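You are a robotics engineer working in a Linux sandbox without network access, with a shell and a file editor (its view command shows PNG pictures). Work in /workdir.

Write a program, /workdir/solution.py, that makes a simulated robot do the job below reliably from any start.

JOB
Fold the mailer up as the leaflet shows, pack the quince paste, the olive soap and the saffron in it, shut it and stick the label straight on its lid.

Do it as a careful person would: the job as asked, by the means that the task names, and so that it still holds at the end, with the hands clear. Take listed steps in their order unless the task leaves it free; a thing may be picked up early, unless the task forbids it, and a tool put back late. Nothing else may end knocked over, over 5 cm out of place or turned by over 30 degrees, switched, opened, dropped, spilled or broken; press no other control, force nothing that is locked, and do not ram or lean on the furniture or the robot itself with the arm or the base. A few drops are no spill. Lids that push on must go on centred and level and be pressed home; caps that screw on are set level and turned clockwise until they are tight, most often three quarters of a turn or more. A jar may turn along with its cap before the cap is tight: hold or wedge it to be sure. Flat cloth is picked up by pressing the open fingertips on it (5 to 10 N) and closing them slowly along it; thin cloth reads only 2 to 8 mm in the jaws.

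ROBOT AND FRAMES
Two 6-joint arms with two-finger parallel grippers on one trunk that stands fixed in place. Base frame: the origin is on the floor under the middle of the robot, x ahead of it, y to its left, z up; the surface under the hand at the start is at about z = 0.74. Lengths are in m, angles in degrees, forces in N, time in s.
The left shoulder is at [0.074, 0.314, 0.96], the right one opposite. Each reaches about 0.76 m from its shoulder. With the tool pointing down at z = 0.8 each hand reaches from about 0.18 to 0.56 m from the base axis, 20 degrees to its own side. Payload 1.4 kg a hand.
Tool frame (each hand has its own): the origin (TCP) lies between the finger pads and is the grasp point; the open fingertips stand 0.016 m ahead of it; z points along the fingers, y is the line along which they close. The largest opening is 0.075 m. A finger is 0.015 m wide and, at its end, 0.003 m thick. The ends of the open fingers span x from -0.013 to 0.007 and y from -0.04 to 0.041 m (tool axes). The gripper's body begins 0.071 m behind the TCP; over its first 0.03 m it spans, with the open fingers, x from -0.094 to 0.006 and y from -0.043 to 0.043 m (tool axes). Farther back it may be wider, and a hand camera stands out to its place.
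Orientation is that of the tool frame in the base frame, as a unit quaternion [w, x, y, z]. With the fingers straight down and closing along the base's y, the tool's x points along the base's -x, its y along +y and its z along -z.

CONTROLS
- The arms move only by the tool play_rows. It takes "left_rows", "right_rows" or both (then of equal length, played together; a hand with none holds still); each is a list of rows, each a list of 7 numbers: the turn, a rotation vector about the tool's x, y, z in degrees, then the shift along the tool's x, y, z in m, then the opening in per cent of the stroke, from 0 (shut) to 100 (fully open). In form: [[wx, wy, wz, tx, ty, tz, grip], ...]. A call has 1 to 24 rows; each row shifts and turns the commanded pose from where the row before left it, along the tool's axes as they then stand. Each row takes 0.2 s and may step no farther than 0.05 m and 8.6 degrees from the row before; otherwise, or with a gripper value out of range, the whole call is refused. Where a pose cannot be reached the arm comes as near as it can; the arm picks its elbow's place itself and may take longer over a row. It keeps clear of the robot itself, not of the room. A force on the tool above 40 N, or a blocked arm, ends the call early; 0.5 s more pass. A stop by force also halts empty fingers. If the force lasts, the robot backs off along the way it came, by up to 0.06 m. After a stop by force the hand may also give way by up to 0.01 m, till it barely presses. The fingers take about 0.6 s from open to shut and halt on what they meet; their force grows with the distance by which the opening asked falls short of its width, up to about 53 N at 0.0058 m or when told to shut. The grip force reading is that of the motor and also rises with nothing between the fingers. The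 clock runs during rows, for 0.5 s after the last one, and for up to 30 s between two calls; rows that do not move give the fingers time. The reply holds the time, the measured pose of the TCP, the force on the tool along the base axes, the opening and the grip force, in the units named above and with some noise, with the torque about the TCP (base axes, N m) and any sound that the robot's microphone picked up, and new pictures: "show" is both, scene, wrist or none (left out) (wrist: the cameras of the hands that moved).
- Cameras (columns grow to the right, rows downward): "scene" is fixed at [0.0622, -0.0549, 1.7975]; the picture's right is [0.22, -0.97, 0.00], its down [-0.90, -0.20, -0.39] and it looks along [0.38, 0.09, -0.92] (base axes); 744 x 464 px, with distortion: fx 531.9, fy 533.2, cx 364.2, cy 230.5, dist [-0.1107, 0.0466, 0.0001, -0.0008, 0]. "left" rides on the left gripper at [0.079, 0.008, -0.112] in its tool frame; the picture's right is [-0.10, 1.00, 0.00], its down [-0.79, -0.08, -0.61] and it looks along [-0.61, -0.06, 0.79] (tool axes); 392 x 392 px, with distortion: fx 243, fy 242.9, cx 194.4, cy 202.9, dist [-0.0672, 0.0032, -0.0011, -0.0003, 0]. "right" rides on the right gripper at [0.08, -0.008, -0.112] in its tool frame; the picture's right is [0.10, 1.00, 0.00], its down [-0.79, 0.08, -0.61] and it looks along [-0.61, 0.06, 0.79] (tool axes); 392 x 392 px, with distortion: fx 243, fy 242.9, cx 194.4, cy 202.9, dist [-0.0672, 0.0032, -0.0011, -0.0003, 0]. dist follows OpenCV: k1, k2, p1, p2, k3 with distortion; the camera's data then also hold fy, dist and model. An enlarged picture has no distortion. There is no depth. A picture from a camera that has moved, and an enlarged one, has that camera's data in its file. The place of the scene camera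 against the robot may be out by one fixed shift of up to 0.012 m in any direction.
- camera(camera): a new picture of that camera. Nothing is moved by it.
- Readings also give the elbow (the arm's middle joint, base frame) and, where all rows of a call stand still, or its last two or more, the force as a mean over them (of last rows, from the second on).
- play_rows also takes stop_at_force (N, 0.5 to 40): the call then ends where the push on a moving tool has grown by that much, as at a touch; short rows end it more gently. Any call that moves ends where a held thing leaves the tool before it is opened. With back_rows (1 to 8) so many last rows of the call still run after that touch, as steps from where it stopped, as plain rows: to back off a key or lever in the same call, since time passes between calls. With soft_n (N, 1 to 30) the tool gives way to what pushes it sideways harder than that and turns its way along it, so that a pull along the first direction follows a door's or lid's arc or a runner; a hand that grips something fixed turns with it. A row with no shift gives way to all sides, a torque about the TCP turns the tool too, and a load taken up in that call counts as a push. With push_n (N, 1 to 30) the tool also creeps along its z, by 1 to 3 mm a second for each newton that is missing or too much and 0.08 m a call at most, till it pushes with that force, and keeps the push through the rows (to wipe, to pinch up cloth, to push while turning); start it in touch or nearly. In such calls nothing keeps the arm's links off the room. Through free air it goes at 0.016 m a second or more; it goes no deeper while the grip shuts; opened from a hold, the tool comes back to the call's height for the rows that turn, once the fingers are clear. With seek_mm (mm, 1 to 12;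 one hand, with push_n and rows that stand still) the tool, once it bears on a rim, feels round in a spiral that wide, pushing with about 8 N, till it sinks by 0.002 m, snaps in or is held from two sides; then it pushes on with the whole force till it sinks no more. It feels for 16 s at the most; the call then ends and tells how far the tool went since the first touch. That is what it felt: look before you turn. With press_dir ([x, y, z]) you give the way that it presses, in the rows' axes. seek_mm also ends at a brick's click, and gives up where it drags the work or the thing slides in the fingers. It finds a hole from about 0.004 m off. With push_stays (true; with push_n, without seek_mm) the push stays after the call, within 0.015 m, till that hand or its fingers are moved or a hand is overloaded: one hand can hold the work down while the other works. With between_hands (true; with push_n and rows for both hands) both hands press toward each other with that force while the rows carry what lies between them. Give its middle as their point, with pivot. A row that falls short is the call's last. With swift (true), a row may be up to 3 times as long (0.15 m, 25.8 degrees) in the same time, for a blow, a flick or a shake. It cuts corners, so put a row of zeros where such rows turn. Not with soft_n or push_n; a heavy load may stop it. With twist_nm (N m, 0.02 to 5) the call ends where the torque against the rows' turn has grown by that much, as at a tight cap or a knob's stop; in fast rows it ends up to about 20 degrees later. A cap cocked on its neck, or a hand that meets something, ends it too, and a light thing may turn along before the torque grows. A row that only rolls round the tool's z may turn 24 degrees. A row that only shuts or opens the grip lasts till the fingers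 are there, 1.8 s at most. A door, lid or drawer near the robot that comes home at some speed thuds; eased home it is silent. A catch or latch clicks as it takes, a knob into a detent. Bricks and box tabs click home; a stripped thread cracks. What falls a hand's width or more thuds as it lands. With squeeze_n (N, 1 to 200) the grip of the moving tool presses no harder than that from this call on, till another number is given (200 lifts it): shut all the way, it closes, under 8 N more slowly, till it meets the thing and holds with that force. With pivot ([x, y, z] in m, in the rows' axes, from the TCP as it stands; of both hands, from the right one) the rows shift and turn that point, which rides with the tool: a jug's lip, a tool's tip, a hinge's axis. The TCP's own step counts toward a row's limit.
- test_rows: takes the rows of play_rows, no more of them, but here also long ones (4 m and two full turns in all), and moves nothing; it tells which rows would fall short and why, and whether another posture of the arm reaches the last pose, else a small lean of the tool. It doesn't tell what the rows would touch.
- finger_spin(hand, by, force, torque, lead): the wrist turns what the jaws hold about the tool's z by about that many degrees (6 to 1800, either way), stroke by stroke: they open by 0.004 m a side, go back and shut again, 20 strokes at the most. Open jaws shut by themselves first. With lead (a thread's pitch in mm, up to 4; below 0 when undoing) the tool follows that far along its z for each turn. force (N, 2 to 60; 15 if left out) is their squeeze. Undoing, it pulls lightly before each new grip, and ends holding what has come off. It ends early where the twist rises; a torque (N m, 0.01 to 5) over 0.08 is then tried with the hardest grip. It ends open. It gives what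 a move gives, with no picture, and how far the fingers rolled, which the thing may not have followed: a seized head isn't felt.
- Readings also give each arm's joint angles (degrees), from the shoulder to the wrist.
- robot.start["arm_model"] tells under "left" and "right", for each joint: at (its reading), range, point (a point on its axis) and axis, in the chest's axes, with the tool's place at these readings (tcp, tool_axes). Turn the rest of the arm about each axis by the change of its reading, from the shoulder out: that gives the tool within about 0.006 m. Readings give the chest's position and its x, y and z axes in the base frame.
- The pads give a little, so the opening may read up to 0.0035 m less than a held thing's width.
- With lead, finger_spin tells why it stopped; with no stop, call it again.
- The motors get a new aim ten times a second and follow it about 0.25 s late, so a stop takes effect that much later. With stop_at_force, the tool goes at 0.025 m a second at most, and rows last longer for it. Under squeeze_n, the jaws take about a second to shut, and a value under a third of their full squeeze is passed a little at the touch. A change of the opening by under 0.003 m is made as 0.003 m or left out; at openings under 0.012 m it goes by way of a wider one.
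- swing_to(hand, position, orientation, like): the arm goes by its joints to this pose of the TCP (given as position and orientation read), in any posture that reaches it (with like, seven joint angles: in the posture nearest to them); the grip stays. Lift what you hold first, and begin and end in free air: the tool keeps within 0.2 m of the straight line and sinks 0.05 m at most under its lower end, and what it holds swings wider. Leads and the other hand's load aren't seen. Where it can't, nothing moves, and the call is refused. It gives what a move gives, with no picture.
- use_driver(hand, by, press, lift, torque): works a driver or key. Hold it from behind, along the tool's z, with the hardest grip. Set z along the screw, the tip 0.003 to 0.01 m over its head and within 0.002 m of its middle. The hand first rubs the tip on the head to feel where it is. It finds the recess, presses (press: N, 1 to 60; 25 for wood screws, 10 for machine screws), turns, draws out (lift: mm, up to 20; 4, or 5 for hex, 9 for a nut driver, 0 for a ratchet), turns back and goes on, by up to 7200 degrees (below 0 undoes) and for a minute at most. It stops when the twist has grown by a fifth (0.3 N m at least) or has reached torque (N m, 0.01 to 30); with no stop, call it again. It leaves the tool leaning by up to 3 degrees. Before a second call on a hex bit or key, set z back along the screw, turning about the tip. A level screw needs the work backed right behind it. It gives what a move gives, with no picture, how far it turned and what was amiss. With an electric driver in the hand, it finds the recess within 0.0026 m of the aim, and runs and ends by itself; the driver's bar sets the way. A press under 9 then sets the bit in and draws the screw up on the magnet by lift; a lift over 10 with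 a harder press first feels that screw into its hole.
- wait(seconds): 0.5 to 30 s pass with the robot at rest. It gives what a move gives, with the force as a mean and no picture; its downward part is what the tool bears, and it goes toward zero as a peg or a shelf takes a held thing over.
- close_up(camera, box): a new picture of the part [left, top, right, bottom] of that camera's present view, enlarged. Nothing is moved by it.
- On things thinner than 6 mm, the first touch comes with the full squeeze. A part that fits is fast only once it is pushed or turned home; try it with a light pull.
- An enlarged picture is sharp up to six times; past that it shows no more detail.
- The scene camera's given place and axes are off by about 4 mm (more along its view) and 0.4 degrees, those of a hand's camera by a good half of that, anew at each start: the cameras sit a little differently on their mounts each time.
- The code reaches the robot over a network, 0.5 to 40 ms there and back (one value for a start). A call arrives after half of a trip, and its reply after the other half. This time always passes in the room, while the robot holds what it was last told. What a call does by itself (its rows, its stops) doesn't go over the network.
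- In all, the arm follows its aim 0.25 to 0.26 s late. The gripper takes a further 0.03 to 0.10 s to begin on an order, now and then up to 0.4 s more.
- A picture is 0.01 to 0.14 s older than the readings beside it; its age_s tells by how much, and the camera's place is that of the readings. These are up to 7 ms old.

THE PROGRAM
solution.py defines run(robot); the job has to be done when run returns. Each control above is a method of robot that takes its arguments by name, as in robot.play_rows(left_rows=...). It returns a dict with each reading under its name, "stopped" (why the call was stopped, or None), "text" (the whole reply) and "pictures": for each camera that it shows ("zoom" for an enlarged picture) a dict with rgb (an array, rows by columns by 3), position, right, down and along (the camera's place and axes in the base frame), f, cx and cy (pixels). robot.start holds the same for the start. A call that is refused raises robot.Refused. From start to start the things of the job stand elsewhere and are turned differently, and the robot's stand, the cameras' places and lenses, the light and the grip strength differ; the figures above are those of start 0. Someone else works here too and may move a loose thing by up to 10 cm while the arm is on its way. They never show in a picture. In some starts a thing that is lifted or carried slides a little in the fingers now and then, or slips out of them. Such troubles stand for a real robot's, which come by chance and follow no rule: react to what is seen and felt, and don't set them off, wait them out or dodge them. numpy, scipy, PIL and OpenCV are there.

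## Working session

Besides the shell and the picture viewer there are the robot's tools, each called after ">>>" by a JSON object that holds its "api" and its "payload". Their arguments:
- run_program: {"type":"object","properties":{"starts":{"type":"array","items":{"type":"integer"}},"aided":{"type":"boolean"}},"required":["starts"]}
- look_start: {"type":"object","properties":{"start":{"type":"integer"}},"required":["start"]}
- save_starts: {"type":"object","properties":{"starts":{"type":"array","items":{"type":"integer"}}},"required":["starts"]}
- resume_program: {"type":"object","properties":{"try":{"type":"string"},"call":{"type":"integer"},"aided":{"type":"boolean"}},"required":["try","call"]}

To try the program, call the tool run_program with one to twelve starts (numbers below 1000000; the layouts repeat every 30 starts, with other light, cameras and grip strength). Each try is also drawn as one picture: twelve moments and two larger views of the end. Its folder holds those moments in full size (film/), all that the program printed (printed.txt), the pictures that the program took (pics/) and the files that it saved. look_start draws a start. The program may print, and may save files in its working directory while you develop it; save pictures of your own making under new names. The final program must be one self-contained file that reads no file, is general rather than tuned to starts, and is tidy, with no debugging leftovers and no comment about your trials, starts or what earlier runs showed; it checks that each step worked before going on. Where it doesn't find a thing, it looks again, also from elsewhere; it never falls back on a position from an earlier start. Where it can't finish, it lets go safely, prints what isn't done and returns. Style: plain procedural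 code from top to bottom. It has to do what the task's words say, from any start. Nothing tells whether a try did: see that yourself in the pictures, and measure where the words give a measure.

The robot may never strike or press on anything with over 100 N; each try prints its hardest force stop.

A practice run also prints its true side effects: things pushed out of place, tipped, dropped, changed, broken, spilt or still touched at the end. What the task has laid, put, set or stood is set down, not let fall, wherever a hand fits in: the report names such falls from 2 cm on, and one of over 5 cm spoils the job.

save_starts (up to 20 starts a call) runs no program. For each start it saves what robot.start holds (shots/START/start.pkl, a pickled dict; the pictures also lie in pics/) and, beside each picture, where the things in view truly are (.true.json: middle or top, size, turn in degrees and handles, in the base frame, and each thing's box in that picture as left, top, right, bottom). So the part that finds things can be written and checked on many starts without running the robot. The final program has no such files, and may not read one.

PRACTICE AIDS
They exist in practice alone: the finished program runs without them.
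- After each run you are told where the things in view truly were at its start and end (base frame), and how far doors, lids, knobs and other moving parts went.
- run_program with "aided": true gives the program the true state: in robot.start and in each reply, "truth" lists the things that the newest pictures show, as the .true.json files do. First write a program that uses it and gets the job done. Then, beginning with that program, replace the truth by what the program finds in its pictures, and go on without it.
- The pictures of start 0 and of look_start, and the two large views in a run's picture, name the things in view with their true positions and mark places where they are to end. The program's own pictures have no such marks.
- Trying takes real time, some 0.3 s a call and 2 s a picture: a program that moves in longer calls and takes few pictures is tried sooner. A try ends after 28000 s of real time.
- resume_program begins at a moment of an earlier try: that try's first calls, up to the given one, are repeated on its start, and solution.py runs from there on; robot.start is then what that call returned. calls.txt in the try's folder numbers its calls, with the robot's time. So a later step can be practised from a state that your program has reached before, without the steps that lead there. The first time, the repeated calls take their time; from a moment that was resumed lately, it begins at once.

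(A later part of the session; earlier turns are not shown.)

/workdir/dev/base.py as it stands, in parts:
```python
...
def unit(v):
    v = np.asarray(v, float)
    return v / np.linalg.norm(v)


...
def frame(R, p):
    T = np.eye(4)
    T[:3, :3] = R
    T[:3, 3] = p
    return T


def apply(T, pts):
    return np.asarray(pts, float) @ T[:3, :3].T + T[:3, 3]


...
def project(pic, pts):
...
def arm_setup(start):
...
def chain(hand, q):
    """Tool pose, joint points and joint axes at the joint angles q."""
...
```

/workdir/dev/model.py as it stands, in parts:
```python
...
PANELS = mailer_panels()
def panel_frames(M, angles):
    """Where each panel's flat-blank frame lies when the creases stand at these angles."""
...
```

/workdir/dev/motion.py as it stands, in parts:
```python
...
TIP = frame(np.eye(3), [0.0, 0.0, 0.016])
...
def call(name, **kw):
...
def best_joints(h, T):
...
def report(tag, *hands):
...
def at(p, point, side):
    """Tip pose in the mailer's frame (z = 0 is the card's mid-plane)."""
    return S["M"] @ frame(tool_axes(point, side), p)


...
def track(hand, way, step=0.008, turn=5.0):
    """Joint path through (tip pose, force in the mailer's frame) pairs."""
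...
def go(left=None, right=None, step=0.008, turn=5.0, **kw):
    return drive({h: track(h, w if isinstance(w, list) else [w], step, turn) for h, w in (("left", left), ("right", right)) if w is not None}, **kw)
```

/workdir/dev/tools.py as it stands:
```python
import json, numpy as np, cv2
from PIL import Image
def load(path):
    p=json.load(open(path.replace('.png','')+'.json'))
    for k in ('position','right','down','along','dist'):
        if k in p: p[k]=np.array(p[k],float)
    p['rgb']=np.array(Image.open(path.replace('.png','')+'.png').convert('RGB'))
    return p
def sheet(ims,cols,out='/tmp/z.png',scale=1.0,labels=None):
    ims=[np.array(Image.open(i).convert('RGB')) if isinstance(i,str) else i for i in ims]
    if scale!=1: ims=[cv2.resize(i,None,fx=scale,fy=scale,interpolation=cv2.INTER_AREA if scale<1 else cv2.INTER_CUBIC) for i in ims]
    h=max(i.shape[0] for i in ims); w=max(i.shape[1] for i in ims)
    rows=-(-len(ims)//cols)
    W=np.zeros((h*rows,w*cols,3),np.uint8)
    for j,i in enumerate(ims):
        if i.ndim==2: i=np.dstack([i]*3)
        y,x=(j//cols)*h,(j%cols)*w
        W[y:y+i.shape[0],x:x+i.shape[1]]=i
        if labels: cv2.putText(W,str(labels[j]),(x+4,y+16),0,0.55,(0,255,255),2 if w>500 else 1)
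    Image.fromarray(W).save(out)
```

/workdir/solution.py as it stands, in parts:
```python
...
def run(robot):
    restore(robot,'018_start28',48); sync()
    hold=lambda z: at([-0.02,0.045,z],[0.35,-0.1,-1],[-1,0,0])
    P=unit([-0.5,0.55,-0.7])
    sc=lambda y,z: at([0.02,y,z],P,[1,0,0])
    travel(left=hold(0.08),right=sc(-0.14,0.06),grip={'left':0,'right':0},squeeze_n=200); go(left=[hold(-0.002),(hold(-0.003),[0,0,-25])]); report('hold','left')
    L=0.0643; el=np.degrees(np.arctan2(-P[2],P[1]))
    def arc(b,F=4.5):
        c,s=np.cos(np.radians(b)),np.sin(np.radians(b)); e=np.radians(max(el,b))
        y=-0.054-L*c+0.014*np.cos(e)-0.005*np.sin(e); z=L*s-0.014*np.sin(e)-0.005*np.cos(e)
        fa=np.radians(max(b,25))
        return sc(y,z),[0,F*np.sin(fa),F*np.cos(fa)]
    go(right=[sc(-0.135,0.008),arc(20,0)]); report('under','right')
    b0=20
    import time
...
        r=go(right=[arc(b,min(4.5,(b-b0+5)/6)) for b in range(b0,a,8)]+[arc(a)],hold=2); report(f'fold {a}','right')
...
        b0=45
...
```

>>> {"api": "resume_program", "payload": {"try": "018_start28", "call": 48, "aided": true}}

```text
start 28: the program ran to its end; ended at 183 s after 20 calls; force stops 0; side effects: parcel is still touched; picture: runs/020_start28/film.png
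truly, at the start (base frame, m): mailer middle [0.433, 0.012, 0.741], turned -95.0 degrees; quince paste middle [0.449, 0.293, 0.749], turned 173.0 degrees; mailer inside top [0.437, 0.012, 0.743], turned -95.0 degrees; olive soap middle [0.544, 0.355, 0.749], turned -106.0 degrees; saffron middle [0.357, -0.366, 0.748], turned -146.0 degrees; label middle [0.524, -0.251, 0.815], turned -105.0 degrees; mailer left front ear middle [0.358, 0.133, 0.741], turned to -0.0 degrees (shut 90.0, open 0.0); mailer front wall middle [0.347, 0.02, 0.741], turned to 0.0 degrees (shut 90.0, open 0.0); mailer left outer wall middle [0.444, 0.138, 0.741], turned to -0.0 degrees (shut 90.0, open 0.0); mailer right front ear middle [0.338, -0.094, 0.741], turned to -0.0 degrees (shut 90.0, open 0.0); mailer left wall top middle [0.447, 0.174, 0.741], turned to 0.0 degrees (shut 90.0, open 0.0); mailer left inner wall middle [0.45, 0.209, 0.741], turned to 0.0 degrees (shut 90.0, open 0.0); mailer right outer wall middle [0.422, -0.113, 0.741], turned to -0.0 degrees (shut 90.0, open 0.0); mailer right wall top middle [0.418, -0.149, 0.741], turned to 0.0 degrees (shut 90.0, open 0.0); mailer left back ear middle [0.527, 0.118, 0.741], turned to 0.0 degrees (shut 90.0, open 0.0); mailer right inner wall middle [0.415, -0.184, 0.741], turned to 0.0 degrees (shut 90.0, open 0.0)
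truly, at the end (base frame, m): mailer middle [0.428, 0.012, 0.741], turned -95.0 degrees; quince paste middle [0.449, 0.293, 0.749], turned 173.0 degrees; mailer inside top [0.432, 0.012, 0.743], turned -95.0 degrees; olive soap middle [0.544, 0.355, 0.749], turned -106.0 degrees; saffron middle [0.357, -0.366, 0.748], turned -146.0 degrees; label middle [0.524, -0.251, 0.815], turned -105.0 degrees; mailer front wall middle [0.37, 0.017, 0.773], turned to 82.8 degrees (shut 90.0, open 0.0); mailer back wall middle [0.514, 0.004, 0.742], turned to 0.0 degrees (shut 90.0, open 0.0); mailer right front ear middle [0.354, -0.095, 0.772], turned to -15.2 degrees (shut 90.0, open 0.0); mailer left back ear middle [0.523, 0.118, 0.742], turned to 0.0 degrees (shut 90.0, open 0.0); mailer left outer wall middle [0.439, 0.137, 0.742], turned to 0.0 degrees (shut 90.0, open 0.0); mailer lid middle [0.599, -0.004, 0.742], turned to -0.0 degrees (shut 90.0, open 0.0); mailer left front ear middle [0.374, 0.13, 0.772], turned to -15.2 degrees (shut 90.0, open 0.0); mailer left wall top middle [0.442, 0.173, 0.742], turned to -0.0 degrees (shut 90.0, open 0.0); mailer right outer wall middle [0.416, -0.114, 0.742], turned to 0.0 degrees (shut 90.0, open 0.0); mailer right back ear middle [0.502, -0.109, 0.742], turned to 0.0 degrees (shut 90.0, open 0.0)
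truly, parts that move: mailer left front ear turns from 90 (shut) to 0 (open) degrees: -0 at the start, -32.9 to -0 on the way, -15.2 at the end; mailer front wall turns from 90 (shut) to 0 (open) degrees: 0 at the start, 0 to 148.8 on the way, 82.8 at the end; mailer left outer wall turns from 90 (shut) to 0 (open) degrees: -0 at the start, -0 to 0.6 on the way, 0 at the end; mailer right front ear turns from 90 (shut) to 0 (open) degrees: -0 at the start, -32.9 to -0 on the way, -15.2 at the end; mailer left wall top turns from 90 (shut) to 0 (open) degrees: 0 at the start, 0 to 0 on the way, -0 at the end; mailer left inner wall turns from 90 (shut) to 0 (open) degrees: 0 at the start, 0 to 0 on the way, 0 at the end; mailer right outer wall turns from 90 (shut) to 0 (open) degrees: -0 at the start, -0 to 0.6 on the way, 0 at the end; mailer right wall top turns from 90 (shut) to 0 (open) degrees: 0 at the start, 0 to 0 on the way, -0 at the end
50 hold |l p[-22, 43, -3] e[-2, -2, 0] F[-1, -3, 28] |M [427, 12, 741] -95 t0 front:20
51 under |r p[19, -111, 6] e[-1, -1, -2] F[2, -3, 0] |M [427, 12, 741] -95 t0 front:20
52 fold 60 |r p[20, -78, 47] e[0, 5, 6] F[1, -4, -5] |M [427, 12, 744] -95 t2 back:2 front:60
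53 released |r p[22, -113, 0] e[2, -1, -2] F[1, 0, 2] |M [427, 12, 741] -95 t0 front:28
54 fold 90 |r p[15, -60, 49] e[-5, -1, -1] F[1, -5, 2] |M [427, 12, 742] -95 t1 front:83
55 released |r p[22, -105, 16] e[1, 0, -2] F[0, 1, 2] |M [427, 12, 741] -95 t0 front:41
56 waited |M [427, 12, 741] -95 t0 front:41
57 fold 110 |r p[18, -40, 50] e[-2, 2, 1] F[1, -5, 1] |M [427, 12, 742] -95 t0 front:107
58 held |M [428, 12, 741] -95 t0 front:108
59 released |r p[21, -100, 25] e[1, -1, -2] F[0, 0, 1] |M [428, 12, 741] -95 t0 front:63
60 fold 130 |r p[22, -19, 44] e[2, 6, 2] F[1, -4, 4] |M [428, 12, 741] -95 t0 front:129
62 released |r p[21, -91, 32] e[1, -1, -3] F[2, 1, 1] |M [428, 12, 741] -95 t0 front:70
63 fold 150 |r p[23, -10, 35] e[3, 3, 5] F[2, -6, 9] |M [428, 12, 741] -95 t0 fearL:-13 fearR:-13 front:141
64 released |r p[21, -84, 39] e[1, 0, -2] F[1, 1, 1] |M [428, 12, 741] -95 t0 front:77
65 waited |M [428, 12, 741] -95 t0 front:77
66 fold 165 |r p[22, -3, 30] e[2, 3, 12] F[5, -8, 13] |M [428, 12, 741] -95 t0 fearL:-33 fearR:-33 front:149
67 released |r p[19, -78, 44] e[-1, 0, 0] F[1, 0, 2] |M [428, 12, 741] -95 t0 fearL:-15 fearR:-15 front:83
```

```bash
cd /workdir
python3 - <<'EOF'
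s=open('solution.py').read()
i=s.index("    b0=20\n")
s=s[:i]+'''    b0=20
    import time
    for a,waits in ((110,[]),(110,[]),(110,[5]),(110,[15]),(110,[30]),(110,[30]*2),(110,[30]*4),(110,[30]*8)):
        r=go(right=[arc(b,min(4.5,(b-b0+5)/6)) for b in range(b0,a,8)]+[arc(a)],hold=2); report(f'fold {a}','right')
        t=time.time()
        for w in waits: call('wait',seconds=w)
        report(f'held {sum(waits)} real {time.time()-t:.1f}')
        b0=45
        go(right=[arc(b,max(0,4.5-(a-b)/7)) for b in range(a,b0,-8)]+[arc(b0,0)],hold=2); report('released')
    for i in range(3): call('wait',seconds=30); report('waited')
'''
open('solution.py','w').write(s)
EOF
```

```text
(no output)
```

>>> {"api": "resume_program", "payload": {"try": "018_start28", "call": 48, "aided": true}}

```text
start 28: the program ran to its end; ended at 701 s after 39 calls; force stops 0; side effects: parcel is still touched; picture: runs/021_start28/film.png
truly, at the start (base frame, m): mailer middle [0.433, 0.012, 0.741], turned -95.0 degrees; quince paste middle [0.449, 0.293, 0.749], turned 173.0 degrees; mailer inside top [0.437, 0.012, 0.743], turned -95.0 degrees; olive soap middle [0.544, 0.355, 0.749], turned -106.0 degrees; saffron middle [0.357, -0.366, 0.748], turned -146.0 degrees; label middle [0.524, -0.251, 0.815], turned -105.0 degrees; mailer left front ear middle [0.358, 0.133, 0.741], turned to -0.0 degrees (shut 90.0, open 0.0); mailer front wall middle [0.347, 0.02, 0.741], turned to 0.0 degrees (shut 90.0, open 0.0); mailer left outer wall middle [0.444, 0.138, 0.741], turned to -0.0 degrees (shut 90.0, open 0.0); mailer right front ear middle [0.338, -0.094, 0.741], turned to -0.0 degrees (shut 90.0, open 0.0); mailer left wall top middle [0.447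, 0.174, 0.741], turned to 0.0 degrees (shut 90.0, open 0.0); mailer left inner wall middle [0.45, 0.209, 0.741], turned to 0.0 degrees (shut 90.0, open 0.0); mailer right outer wall middle [0.422, -0.113, 0.741], turned to -0.0 degrees (shut 90.0, open 0.0); mailer right wall top middle [0.418, -0.149, 0.741], turned to 0.0 degrees (shut 90.0, open 0.0); mailer left back ear middle [0.527, 0.118, 0.741], turned to 0.0 degrees (shut 90.0, open 0.0); mailer right inner wall middle [0.415, -0.184, 0.741], turned to 0.0 degrees (shut 90.0, open 0.0)
truly, at the end (base frame, m): mailer middle [0.43, 0.011, 0.741], turned -95.0 degrees; quince paste middle [0.449, 0.293, 0.749], turned 173.0 degrees; mailer inside top [0.434, 0.011, 0.743], turned -95.0 degrees; olive soap middle [0.544, 0.355, 0.749], turned -106.0 degrees; saffron middle [0.357, -0.366, 0.748], turned -146.0 degrees; label middle [0.524, -0.251, 0.815], turned -105.0 degrees; mailer back wall middle [0.517, 0.004, 0.741], turned to 0.0 degrees (shut 90.0, open 0.0); mailer front wall middle [0.364, 0.017, 0.771], turned to 67.3 degrees (shut 90.0, open 0.0); mailer right front ear middle [0.355, -0.097, 0.77], turned to 0.0 degrees (shut 90.0, open 0.0); mailer left back ear middle [0.525, 0.117, 0.742], turned to 0.0 degrees (shut 90.0, open 0.0); mailer left outer wall middle [0.441, 0.137, 0.742], turned to 0.2 degrees (shut 90.0, open 0.0); mailer lid middle [0.601, -0.003, 0.741], turned to -0.0 degrees (shut 90.0, open 0.0); mailer left front ear middle [0.374, 0.13, 0.77], turned to 0.0 degrees (shut 90.0, open 0.0); mailer left wall top middle [0.444, 0.172, 0.742], turned to -0.0 degrees (shut 90.0, open 0.0); mailer right back ear middle [0.506, -0.109, 0.742], turned to 0.0 degrees (shut 90.0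, open 0.0); mailer left lid wing middle [0.61, 0.102, 0.742], turned to 0.0 degrees (shut 90.0, open 0.0)
truly, parts that move: mailer left front ear turns from 90 (shut) to 0 (open) degrees: -0 at the start, -0 to -0 on the way, 0 at the end; mailer front wall turns from 90 (shut) to 0 (open) degrees: 0 at the start, 0 to 114.6 on the way, 67.3 at the end; mailer left outer wall turns from 90 (shut) to 0 (open) degrees: -0 at the start, -0 to 0.3 on the way, 0.2 at the end; mailer right front ear turns from 90 (shut) to 0 (open) degrees: -0 at the start, -0 to -0 on the way, 0 at the end; mailer left wall top turns from 90 (shut) to 0 (open) degrees: 0 at the start, 0 to 0 on the way, -0 at the end; mailer left inner wall turns from 90 (shut) to 0 (open) degrees: 0 at the start, 0 to 0 on the way, 0 at the end; mailer right outer wall turns from 90 (shut) to 0 (open) degrees: -0 at the start, -0 to 0.3 on the way, 0.2 at the end; mailer right wall top turns from 90 (shut) to 0 (open) degrees: 0 at the start, 0 to 0 on the way, -0 at the end
50 hold |l p[-24, 42, -4] e[-4, -3, -1] F[0, 1, 28] |M [427, 12, 741] -95 t0 front:20
51 under |r p[20, -111, 6] e[0, -1, -2] F[2, -2, 2] |M [427, 12, 741] -95 t0 front:20
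52 fold 110 |r p[21, -42, 46] e[1, -1, -3] F[2, -5, 1] |M [427, 12, 742] -95 t0 front:106
52 held 0 real 0.0 |M [427, 12, 742] -95 t0 front:106
53 released |M [427, 12, 741] -95 t0 front:54
54 fold 110 |r p[21, -36, 51] e[1, 6, 2] F[1, -5, 3] |M [427, 12, 741] -95 t0 front:111
54 held 0 real 0.0 |M [427, 12, 741] -95 t0 front:111
55 released |M [427, 12, 741] -95 t0 front:59
56 fold 110 |r p[21, -33, 54] e[1, 9, 5] F[2, -5, 2] |M [427, 12, 741] -95 t0 front:112
57 held 5 real 11.1 |M [427, 12, 741] -95 t0 front:113
58 released |M [427, 12, 741] -95 t0 front:66
59 fold 110 |r p[22, -34, 51] e[2, 7, 2] F[0, -4, 2] |M [427, 12, 741] -95 t0 front:112
60 held 15 real 32.6 |M [427, 12, 741] -95 t0 front:113
61 released |M [427, 12, 741] -95 t0 front:66
62 fold 110 |r p[18, -29, 59] e[-2, 13, 10] F[1, -3, 3] |M [427, 12, 741] -95 t0 front:114
63 held 30 real 53.6 |M [428, 12, 741] -95 t0 front:115
64 released |M [428, 12, 741] -95 t0 front:67
65 fold 110 |r p[17, -30, 60] e[-3, 12, 11] F[1, -4, 3] |M [428, 12, 741] -95 t0 front:112
67 held 60 real 108.4 |M [428, 12, 741] -95 t0 front:114
68 released |M [428, 12, 741] -95 t0 front:67
69 fold 110 |r p[22, -32, 54] e[2, 10, 5] F[2, -3, 2] |M [428, 12, 741] -95 t0 front:113
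73 held 120 real 252.5 |M [429, 12, 741] -95 t0 front:115
74 released |M [429, 12, 741] -95 t0 front:67
75 fold 110 |r p[22, -32, 54] e[2, 9, 5] F[1, -4, 2] |M [429, 12, 741] -95 t0 front:112
83 held 240 real 535.1 |M [430, 11, 741] -95 t0 front:113
84 released |M [430, 11, 741] -95 t0 front:67
85 waited |M [430, 11, 741] -95 t0 front:67
86 waited |M [430, 11, 741] -95 t0 front:67
87 waited |M [430, 11, 741] -95 t0 front:67
```

```bash
cd /workdir
python3 - <<'EOF'
import sys,pickle; sys.path.insert(0,'dev')
from motion import *
st=pickle.load(open('shots/28/start.pkl','rb'))
arm_setup(st)
np.set_printoptions(precision=3,suppress=True)
for h in HANDS:
    print(h,S['arm'][h]['range'].tolist())
    T,p,a=chain(h,np.array([0,40,90,30,90,0.]))
    print(p); print(apply(np.linalg.inv(T@TIP),p)); print(T)
print([k for k in st])
EOF
ls runs/020_start28 runs/020_start28/film runs/020_start28/pics
```

```text
left [[-148.0, 173.0], [-88.0, 118.0], [2.0, 175.0], [-88.0, 88.0], [2.0, 178.0], [-118.0, 118.0]]
[[0.06  0.3   0.919]
 [0.08  0.3   0.96 ]
 [0.25  0.3   1.162]
 [0.476 0.3   1.051]
 [0.538 0.3   0.995]
 [0.513 0.3   0.948]]
[[ 0.392  0.    -0.275]
 [ 0.359  0.    -0.306]
 [ 0.131 -0.    -0.438]
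 [-0.044 -0.    -0.256]
 [-0.083 -0.    -0.182]
 [-0.044 -0.    -0.147]]
[[-0.94  -0.     0.342  0.517]
 [-0.     1.    -0.     0.3  ]
 [-0.342 -0.    -0.94   0.81 ]
 [ 0.     0.     0.     1.   ]]
right [[-148.0, 173.0], [-88.0, 118.0], [2.0, 175.0], [-88.0, 88.0], [2.0, 178.0], [-118.0, 118.0]]
[[ 0.06  -0.3    0.919]
 [ 0.08  -0.3    0.96 ]
 [ 0.25  -0.3    1.162]
 [ 0.476 -0.3    1.051]
 [ 0.538 -0.3    0.995]
 [ 0.513 -0.3    0.948]]
[[ 0.392  0.    -0.275]
 [ 0.359  0.    -0.307]
 [ 0.13   0.    -0.439]
 [-0.044  0.    -0.256]
 [-0.083  0.    -0.182]
 [-0.044  0.    -0.147]]
[[-0.94  -0.     0.342  0.517]
 [-0.     1.     0.    -0.3  ]
 [-0.342  0.    -0.94   0.81 ]
 [ 0.     0.     0.     1.   ]]
['stopped', 'text', 'time_s', 'left_position', 'left_orientation', 'left_ft_force', 'left_ft_torque', 'left_opening', 'left_grasp_force', 'left_joint angles', 'left_elbow', 'right_position', 'right_orientation', 'right_ft_force', 'right_ft_torque', 'right_opening', 'right_grasp_force', 'right_joint angles', 'right_elbow', 'chest position', 'chest axes', 'pictures', 'arm_model']
runs/020_start28:
calls.txt
film
film.png
pics
printed.txt
solution.py

runs/020_start28/film:
00_70s.png
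01_77s.png
02_77s.png
03_82s.png
04_90s.png
05_113s.png
06_113s.png
07_138s.png
08_148s.png
09_175s.png
10_175s.png
11_183s.png

runs/020_start28/pics:
059_zoom.json
059_zoom.png
077_zoom.json
077_zoom.png
086_zoom.json
086_zoom.png
```

View /workdir/runs/020_start28/film.png

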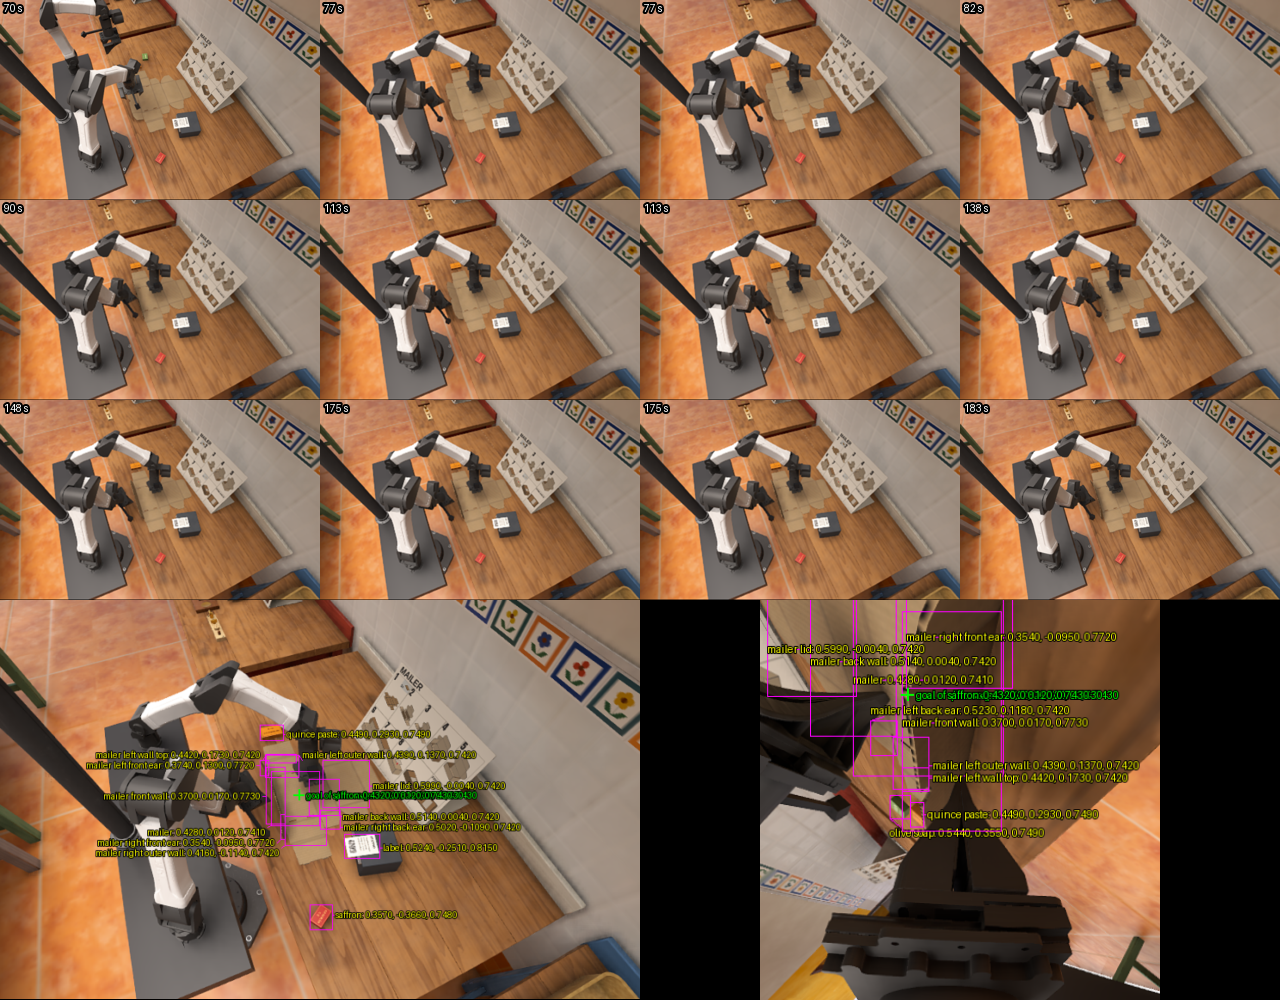

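```bash
cd /workdir && python3 - <<'EOF'
import json,glob,numpy as np
for s in range(30):
    d={}
    for f in glob.glob(f'shots/{s}/pics/*.true.json'):
        j=json.load(open(f))
        for t in (j if isinstance(j,list) else j.get('things',j)): d[t['name']]=t
    def g(n):
        t=d.get(n)
        return '      --        ' if not t else f"{t['centre'][0]:.2f} {t['centre'][1]:+.2f} {t['yaw']:+4.0f} "
    print(f'{s:2d} M',g('mailer'),'F',g('label feeder'),'saf',g('saffron'),'q',g('quince paste'),'so',g('olive soap'))
EOF
```

```text
 0 M 0.37 +0.07  -60  F 0.57 -0.26 -104  saf 0.46 -0.21   +3  q 0.47 +0.50 +112  so 0.62 +0.39 -141 
 1 M 0.40 +0.13  -77  F       --         saf 0.42 -0.29  +39  q 0.31 +0.43  +76  so 0.46 +0.45 +165 
 2 M 0.40 +0.12  -80  F       --         saf 0.29 -0.08 +166  q 0.58 +0.34  +77  so 0.40 +0.44 +170 
 3 M 0.43 +0.11  -88  F       --         saf 0.40 -0.26  +33  q 0.65 +0.28 +179  so 0.44 +0.50  +53 
 4 M 0.35 +0.15  -87  F       --         saf 0.42 -0.21   -7  q 0.46 +0.59 +134  so 0.69 +0.49 -177 
 5 M 0.45 +0.13  -75  F       --         saf 0.47 -0.23 +127  q 0.45 +0.40  -35  so 0.31 +0.34  +73 
 6 M 0.38 +0.10  -94  F       --         saf 0.35 -0.19 +175  q 0.38 +0.47  +48  so 0.54 +0.48  +96 
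 7 M 0.35 +0.09 -142  F       --         saf 0.32 -0.18 +162  q 0.30 +0.40  +37  so 0.28 +0.49 +162 
 8 M 0.43 +0.04 -146  F       --         saf 0.46 -0.37  +71  q 0.49 +0.39 -111  so 0.39 +0.23  -50 
 9 M 0.32 +0.09  -98  F       --         saf 0.37 -0.19 +154  q 0.29 +0.39 +115  so 0.53 +0.37  -94 
10 M 0.52 +0.13  +13  F       --         saf 0.41 -0.25 -112  q 0.43 +0.54 +103  so 0.59 +0.53 -175 
11 M 0.42 +0.13 +136  F       --         saf 0.43 -0.28 +112  q 0.52 +0.44 +110  so 0.34 +0.37  -62 
12 M 0.47 +0.11 -109  F       --         saf 0.43 -0.28 -123  q 0.40 +0.33   +9  so 0.69 +0.34 +132 
13 M 0.45 +0.16 -136  F       --         saf 0.28 -0.30  -97  q 0.42 +0.51 -128  so 0.41 +0.39 +118 
14 M 0.51 +0.04 -157  F 0.46 -0.33  -72  saf 0.33 -0.20 +109  q 0.43 +0.25 -124  so 0.58 +0.30  -40 
15 M 0.41 -0.03   -9  F       --         saf 0.27 -0.20  -16  q 0.33 +0.42 +145  so 0.26 +0.28  -21 
16 M 0.42 +0.08  -98  F 0.45 -0.22  -74  saf 0.61 -0.17  -33  q 0.35 +0.53  -54  so 0.51 +0.41 -149 
17 M 0.45 +0.04  -90  F       --         saf 0.64 -0.16  +13  q 0.47 +0.47  +80  so 0.56 +0.32   -5 
18 M 0.39 +0.11 -113  F       --         saf 0.28 -0.17  -94  q 0.39 +0.38   +5  so 0.58 +0.37 -111 
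19 M 0.45 +0.06 -102  F       --         saf 0.70 -0.12  +51  q 0.46 +0.40 -130  so 0.69 +0.20  -26 
20 M 0.42 +0.08  -74  F       --         saf 0.45 -0.23 +137  q 0.51 +0.51  +19  so 0.65 +0.37 +179 
21 M 0.41 +0.08 -107  F       --         saf 0.36 -0.28  +75  q 0.58 +0.26  -57  so 0.44 +0.37  -78 
22 M 0.47 +0.16 +141  F       --         saf 0.47 -0.16 -166  q 0.41 +0.43 +112  so 0.52 +0.50 +166 
23 M 0.47 +0.08  +78  F       --         saf 0.30 -0.18 -117  q 0.36 +0.50 -158  so 0.33 +0.38 -135 
24 M 0.42 +0.11 -126  F       --         saf 0.33 -0.28  +58  q 0.33 +0.29  -84  so 0.48 +0.40   +9 
25 M 0.35 +0.05  -58  F       --         saf 0.39 -0.24  +13  q 0.22 +0.32  -96  so 0.45 +0.32  +20 
26 M 0.46 -0.03  -94  F       --         saf 0.58 -0.21 -109  q 0.43 +0.30  -39  so 0.68 +0.24 -159 
27 M 0.37 +0.16   +3  F 0.51 -0.19 -111  saf 0.26 -0.00  -96  q 0.34 +0.50 +130  so 0.50 +0.48  -92 
28 M 0.43 +0.01  -95  F       --         saf 0.36 -0.37 -146  q 0.45 +0.29 +173  so 0.54 +0.35 -106 
29 M 0.31 +0.13  -91  F       --         saf 0.36 -0.17  +60  q 0.50 +0.34  +84  so 0.36 +0.44 +100 
```

```bash
cd /workdir && python3 - <<'EOF'
import sys,pickle; sys.path.insert(0,'dev')
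from base import *
from tools import *
ims=[]
xs=np.arange(0.95,0.05,-0.004); ys=np.arange(0.75,-0.65,-0.004)
X,Y=np.meshgrid(xs,ys,indexing='ij')
for s in range(30):
    p=pickle.load(open(f'shots/{s}/start.pkl','rb'))['pictures']['scene']
    p={k:(np.array(v) if isinstance(v,list) else v) for k,v in p.items()}
    uv=project(p,np.stack([X,Y,0*X+0.74],-1)).astype(np.float32)
    im=cv2.remap(np.array(p['rgb']),uv[...,0],uv[...,1],cv2.INTER_LINEAR)
    for x in (0.2,0.4,0.6,0.8):
        for y in (-0.4,-0.2,0,0.2,0.4): cv2.circle(im,(int((0.75-y)/0.004),int((0.95-x)/0.004)),2,(0,255,255) if (x,y)!=(0.4,0) else (255,0,255),-1)
    ims.append(im)
sheet(ims,5,labels=list(range(30)))
EOF
```

```text
(no output)
```

View /tmp/z.png

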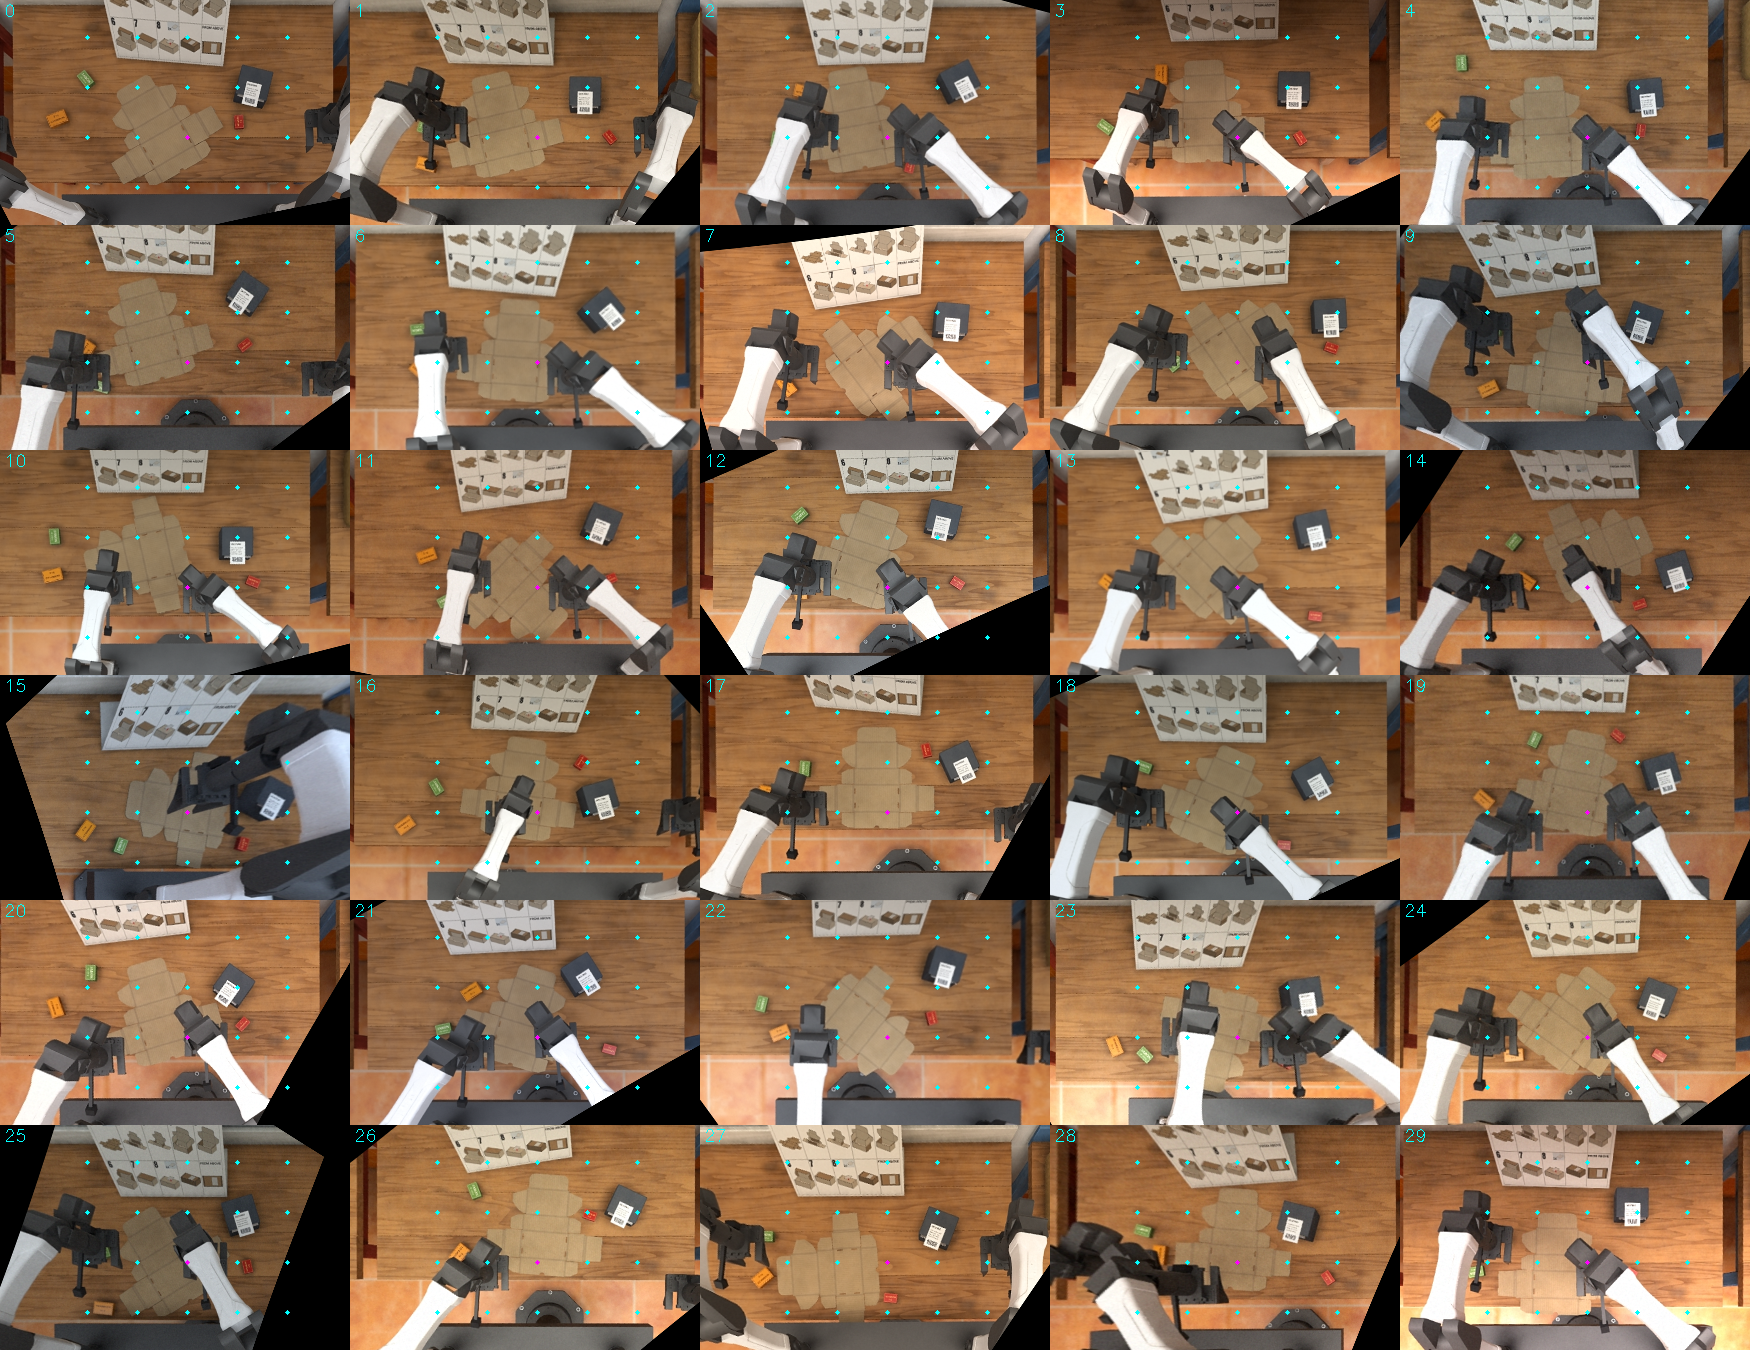

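```bash
cd /workdir && cat > dev/view.py <<'EOF'
"""Offline clearance check and drawing of planned poses."""
from motion import *
from scipy.spatial import ConvexHull, cKDTree
import pickle
from PIL import Image

def _box(x0,x1,y0,y1,z0,z1): return np.array([(x,y,z) for x in (x0,x1) for y in (y0,y1) for z in (z0,z1)])
def _cyl(a,b,r,n=10):
    a,b=np.array(a,float),np.array(b,float); d=unit(b-a); u=unit(np.cross(d,[0.3,0.5,0.81])); v=np.cross(d,u)
    return np.array([p+r*(np.cos(t)*u+np.sin(t)*v) for p in (a,b) for t in np.arange(n)*2*np.pi/n])
def hand_parts(gap):
    out={}
    for s in (1,-1):
        lv=lambda z,x0,t:[(x,s*(gap/2+y),z) for x in (x0,0.006) for y in (0,t)]
        out[f'tip{s}']=np.array(lv(0,-0.008,0.003)+lv(-0.03,-0.028,0.007))
        out[f'fin{s}']=np.array(lv(-0.03,-0.028,0.007)+lv(-0.07,-0.055,0.022)+lv(-0.087,-0.066,0.022))
    out['body']=_box(-0.094,0.006,-0.043,0.043,-0.117,-0.087)
    out['motor']=_cyl((-0.044,0,-0.117),(-0.044,0,-0.21),0.036)
    out['stick']=_cyl((-0.01,0,-0.14),(0.09,0,-0.15),0.009)
    out['cam']=_box(0.068,0.112,-0.022,0.022,-0.158,-0.122)
    return out
def arm_parts(hand,q,gap=0):
    T,p,a=chain(hand,q); T=T@TIP
    out={k:apply(T,v) for k,v in hand_parts(gap).items()}
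    out['wrist']=_cyl(p[3],p[4]+(p[5]-p[4])*0.3,0.042); out['fore']=_cyl(p[2],p[3],0.04); out['upper']=_cyl(p[1],p[2],0.04)
    return out
def surface(v,step=0.006):
    h=ConvexHull(v); pts=[]
    for t in v[h.simplices]:
        n=int(max(np.linalg.norm(t-np.roll(t,1,0),axis=1))/step)+1
        i,j=np.triu_indices(n+1); a,b=i/n,(n-j)/n
        pts.append(t[0]+np.outer(a,t[1]-t[0])+np.outer(b,t[2]-t[0]))
    return np.vstack(pts)
def card_pts(M,ang,step=0.004):
    F=panel_frames(M,ang); out={}
    for k,p in PANELS.items():
        poly=np.array(p[3],np.float32); lo,hi=poly.min(0),poly.max(0)
        g=[(x,y,0) for x in np.linspace(lo[0],hi[0],int((hi[0]-lo[0])/step)+2) for y in np.linspace(lo[1],hi[1],int((hi[1]-lo[1])/step)+2) if cv2.pointPolygonTest(poly,(x,y),True)>=-5e-4]
        out[k]=g
    return {k:apply(F[k],g) for k,g in out.items()}
_flat=None
def cards(M,ang):
    global _flat
    if _flat is None: _flat=card_pts(np.eye(4),{})
    F=panel_frames(M,ang)
    return {k:apply(F[k],g) for k,g in _flat.items()}
def sdist(v,pts):
    e=ConvexHull(v).equations
    return (pts@e[:,:3].T+e[:,3]).max(1).min()
def clear(qs,M,ang,gaps={},limit=0.008,extra={}):
    """Near misses (mm) of the hands with card, table, robot plate and each other."""
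    C=cards(M,ang); out=[]; parts={h:arm_parts(h,q,gaps.get(h,0)) for h,q in qs.items()}
    for h,P in parts.items():
        for n,v in P.items():
            if n[:3]!='tip' and v[:,2].min()-TABLE<limit and n[:3]!='fin': out.append((h[0],n,'table',v[:,2].min()-TABLE))
            for k,g in {**C,**extra}.items():
                if np.linalg.norm(g.mean(0)-v.mean(0))>0.3: continue
                d=sdist(v,g)-0.0015
                if d<(limit if n[:3] not in('tip','fin') else -0.002): out.append((h[0],n,k,d))
            if n!='upper':
                s=surface(v,0.02); d=np.maximum(s[:,0]-0.157,np.abs(s[:,2]-0.87)-0.025).min()
                if d<0.02: out.append((h[0],n,'plate',d))
    if len(parts)==2:
        best=(1,)
        for n,v in parts['left'].items():
            for m,w in parts['right'].items():
                if np.linalg.norm(w.mean(0)-v.mean(0))<0.3:
                    d=sdist(v,surface(w,0.012))
                    if d<best[0]: best=(d,n,m)
        if best[0]<0.035: out.append(('ARMS',best[1],best[2],best[0]))
    return ' '.join(f'{a}.{b}/{c}:{d*1000:.0f}' for a,b,c,d in out)
def draw(qs,M,ang,gaps={},size=420,span=0.62,views=((0,90),(0,0),(90,0),(35,35))):
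    F=panel_frames(M,ang); Mi=np.linalg.inv(M); faces=[]
    for k,p in PANELS.items(): faces.append((apply(Mi@F[k],[(*x,0) for x in p[3]]),(200,160,110)))
    for h,q in qs.items():
        for n,v in arm_parts(h,q,gaps.get(h,0)).items():
            if n=='upper': continue
            v=apply(Mi,v)
            for t in v[ConvexHull(v).simplices]: faces.append((t,(90,120,230) if h=='left' else (230,90,90)))
    ims=[]
    for az,el in views:
        R=rot([1,0,0],el-90)@rot(UP,-az); im=np.full((size,size,3),255,np.uint8)
        for f,c in sorted(faces,key=lambda f:(f[0]@R.T)[:,2].mean()):
            g=(f-[0,0.02,0.08])@R.T; n=np.cross(g[1]-g[0],g[2]-g[0]); sh=0.55+0.45*abs(unit(n+1e-12)@unit([0.3,0.4,0.86]))
            px=np.round(np.c_[g[:,0],-g[:,1]]/span*size+size/2).astype(np.int32)
            cv2.fillPoly(im,[px],tuple(int(x*sh) for x in c))
            if c[0]==200: cv2.polylines(im,[px],True,(0,0,0))
        ims.append(im)
    return np.hstack(ims)
def offline(x=0.42,y=0.10,yaw=-90):
    st=pickle.load(open('/workdir/shots/28/start.pkl','rb')); arm_setup(st)
    S['M']=frame(rot(UP,yaw),[x,y,0.7415])
def Q(h,T):
    q,m=best_joints(h,T)
    if m>1e-3 or q[2]<22: print('  !! unreachable',h,round(m,3),q.round())
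    return q
EOF
cat > /tmp/p1.py <<'EOF'
import sys; sys.path.insert(0,'/workdir/dev')
from view import *
offline(0.40,0.10)
M=S['M']; I=np.eye(4)
def on(panel,ang,pt,P,side): return at(apply(panel_frames(I,ang)[panel],pt),P,side)
rows=[]
def show(tag,ang,pic=False,gaps={},**T):
    qs={h:Q(h,t) for h,t in T.items()}
    print(tag,{h:q.round().astype(int).tolist() for h,q in qs.items()},clear(qs,M,ang,gaps))
    if pic: rows.append(draw(qs,M,ang,gaps))
H=at([0.03,-0.02,0.0015],[-0.5,0.35,-0.8],[0,-1,0])
for b,pt in ((0,(-0.12,0.175,-0.002)),(30,(-0.11,0.16,-0.02)),(60,(-0.085,0.13,-0.018)),(90,(-0.07,0.112,-0.008)),(110,(-0.07,0.112,-0.008))):
    a={'back':b,'wingL':25}
    P=[0.75,0.2-0.3*b/110,-0.6]
    show(f'back {b}',a,b in(60,),left=on('back',a,pt,P,[0,-1,0]),right=H)
H=at([0.15,0.0,0.0015],[-0.45,0.35,-0.8],[0,-1,0])
for b in (110,130,150):
    a={'back':b,'wingL':25}
    show(f'back {b}',a,b in(150,),left=on('back',a,(-0.06,0.112,-0.008),[0.7,-0.1,-0.7],[0,-1,0]),right=H)
H=at([0.05,0.03,0.0015],[-0.55,0.15,-0.8],[1,0,0])
offline(0.44,0.10); M=S['M']
H=at([0.05,0.03,0.0015],[-0.55,0.15,-0.8],[1,0,0])
for b in (20,90,150):
    a={'back':87,'wingL':25,'front':b,'innerR':25,'innerL':25}
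    show(f'front {b}',a,b in(150,),left=on('front',a,(-0.04,-0.105,-0.005 if b>30 else -0.012),[0.35,0.6,-0.7],[-1,0,0]),right=H)
Image.fromarray(np.vstack(rows)).save('/tmp/z.png')
EOF
python3 /tmp/p1.py
```

```text
back 0 {'left': [-7, 77, 48, 45, 38, 3], 'right': [42, 42, 112, -11, 82, 51]} 
back 30 {'left': [-6, 73, 46, 57, 38, -1], 'right': [42, 42, 112, -11, 82, 51]} 
back 60 {'left': [-3, 62, 64, 54, 39, -3], 'right': [42, 42, 112, -11, 82, 51]} l.body/wingL:-1
back 90 {'left': [-1, 57, 76, 54, 39, -5], 'right': [42, 42, 112, -11, 82, 51]} 
back 110 {'left': [-1, 56, 77, 57, 39, -9], 'right': [42, 42, 112, -11, 82, 51]} r.body/lid:-16 r.body/wingR:-16 r.motor/lid:-0 r.motor/wingR:-4 r.wrist/tuck:4
back 110 {'left': [2, 53, 80, 54, 45, -3], 'right': [27, 35, 124, -12, 76, 36]} 
back 130 {'left': [2, 50, 87, 49, 45, -3], 'right': [27, 35, 124, -12, 76, 36]} 
back 150 {'left': [2, 49, 93, 44, 45, -3], 'right': [27, 35, 124, -12, 76, 36]} 
front 20 {'left': [42, 28, 164, -56, 98, -59], 'right': [37, 52, 86, 12, 69, -51]} l.tip1/front:-3 l.motor/plate:11 l.wrist/plate:5 r.tip-1/base:-2 r.body/lid:1 r.body/wingR:-2 r.cam/innerR:7
front 90 {'left': [34, 14, 155, -34, 93, -65], 'right': [37, 52, 86, 12, 69, -51]} r.tip-1/base:-2 r.body/lid:1 r.body/wingR:-2 r.cam/innerR:7
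front 150 {'left': [29, 26, 146, -36, 89, -68], 'right': [37, 52, 86, 12, 69, -51]} r.tip-1/base:-2 r.body/lid:1 r.body/wingR:-2 r.cam/innerR:7 ARMS.body/body:19
```

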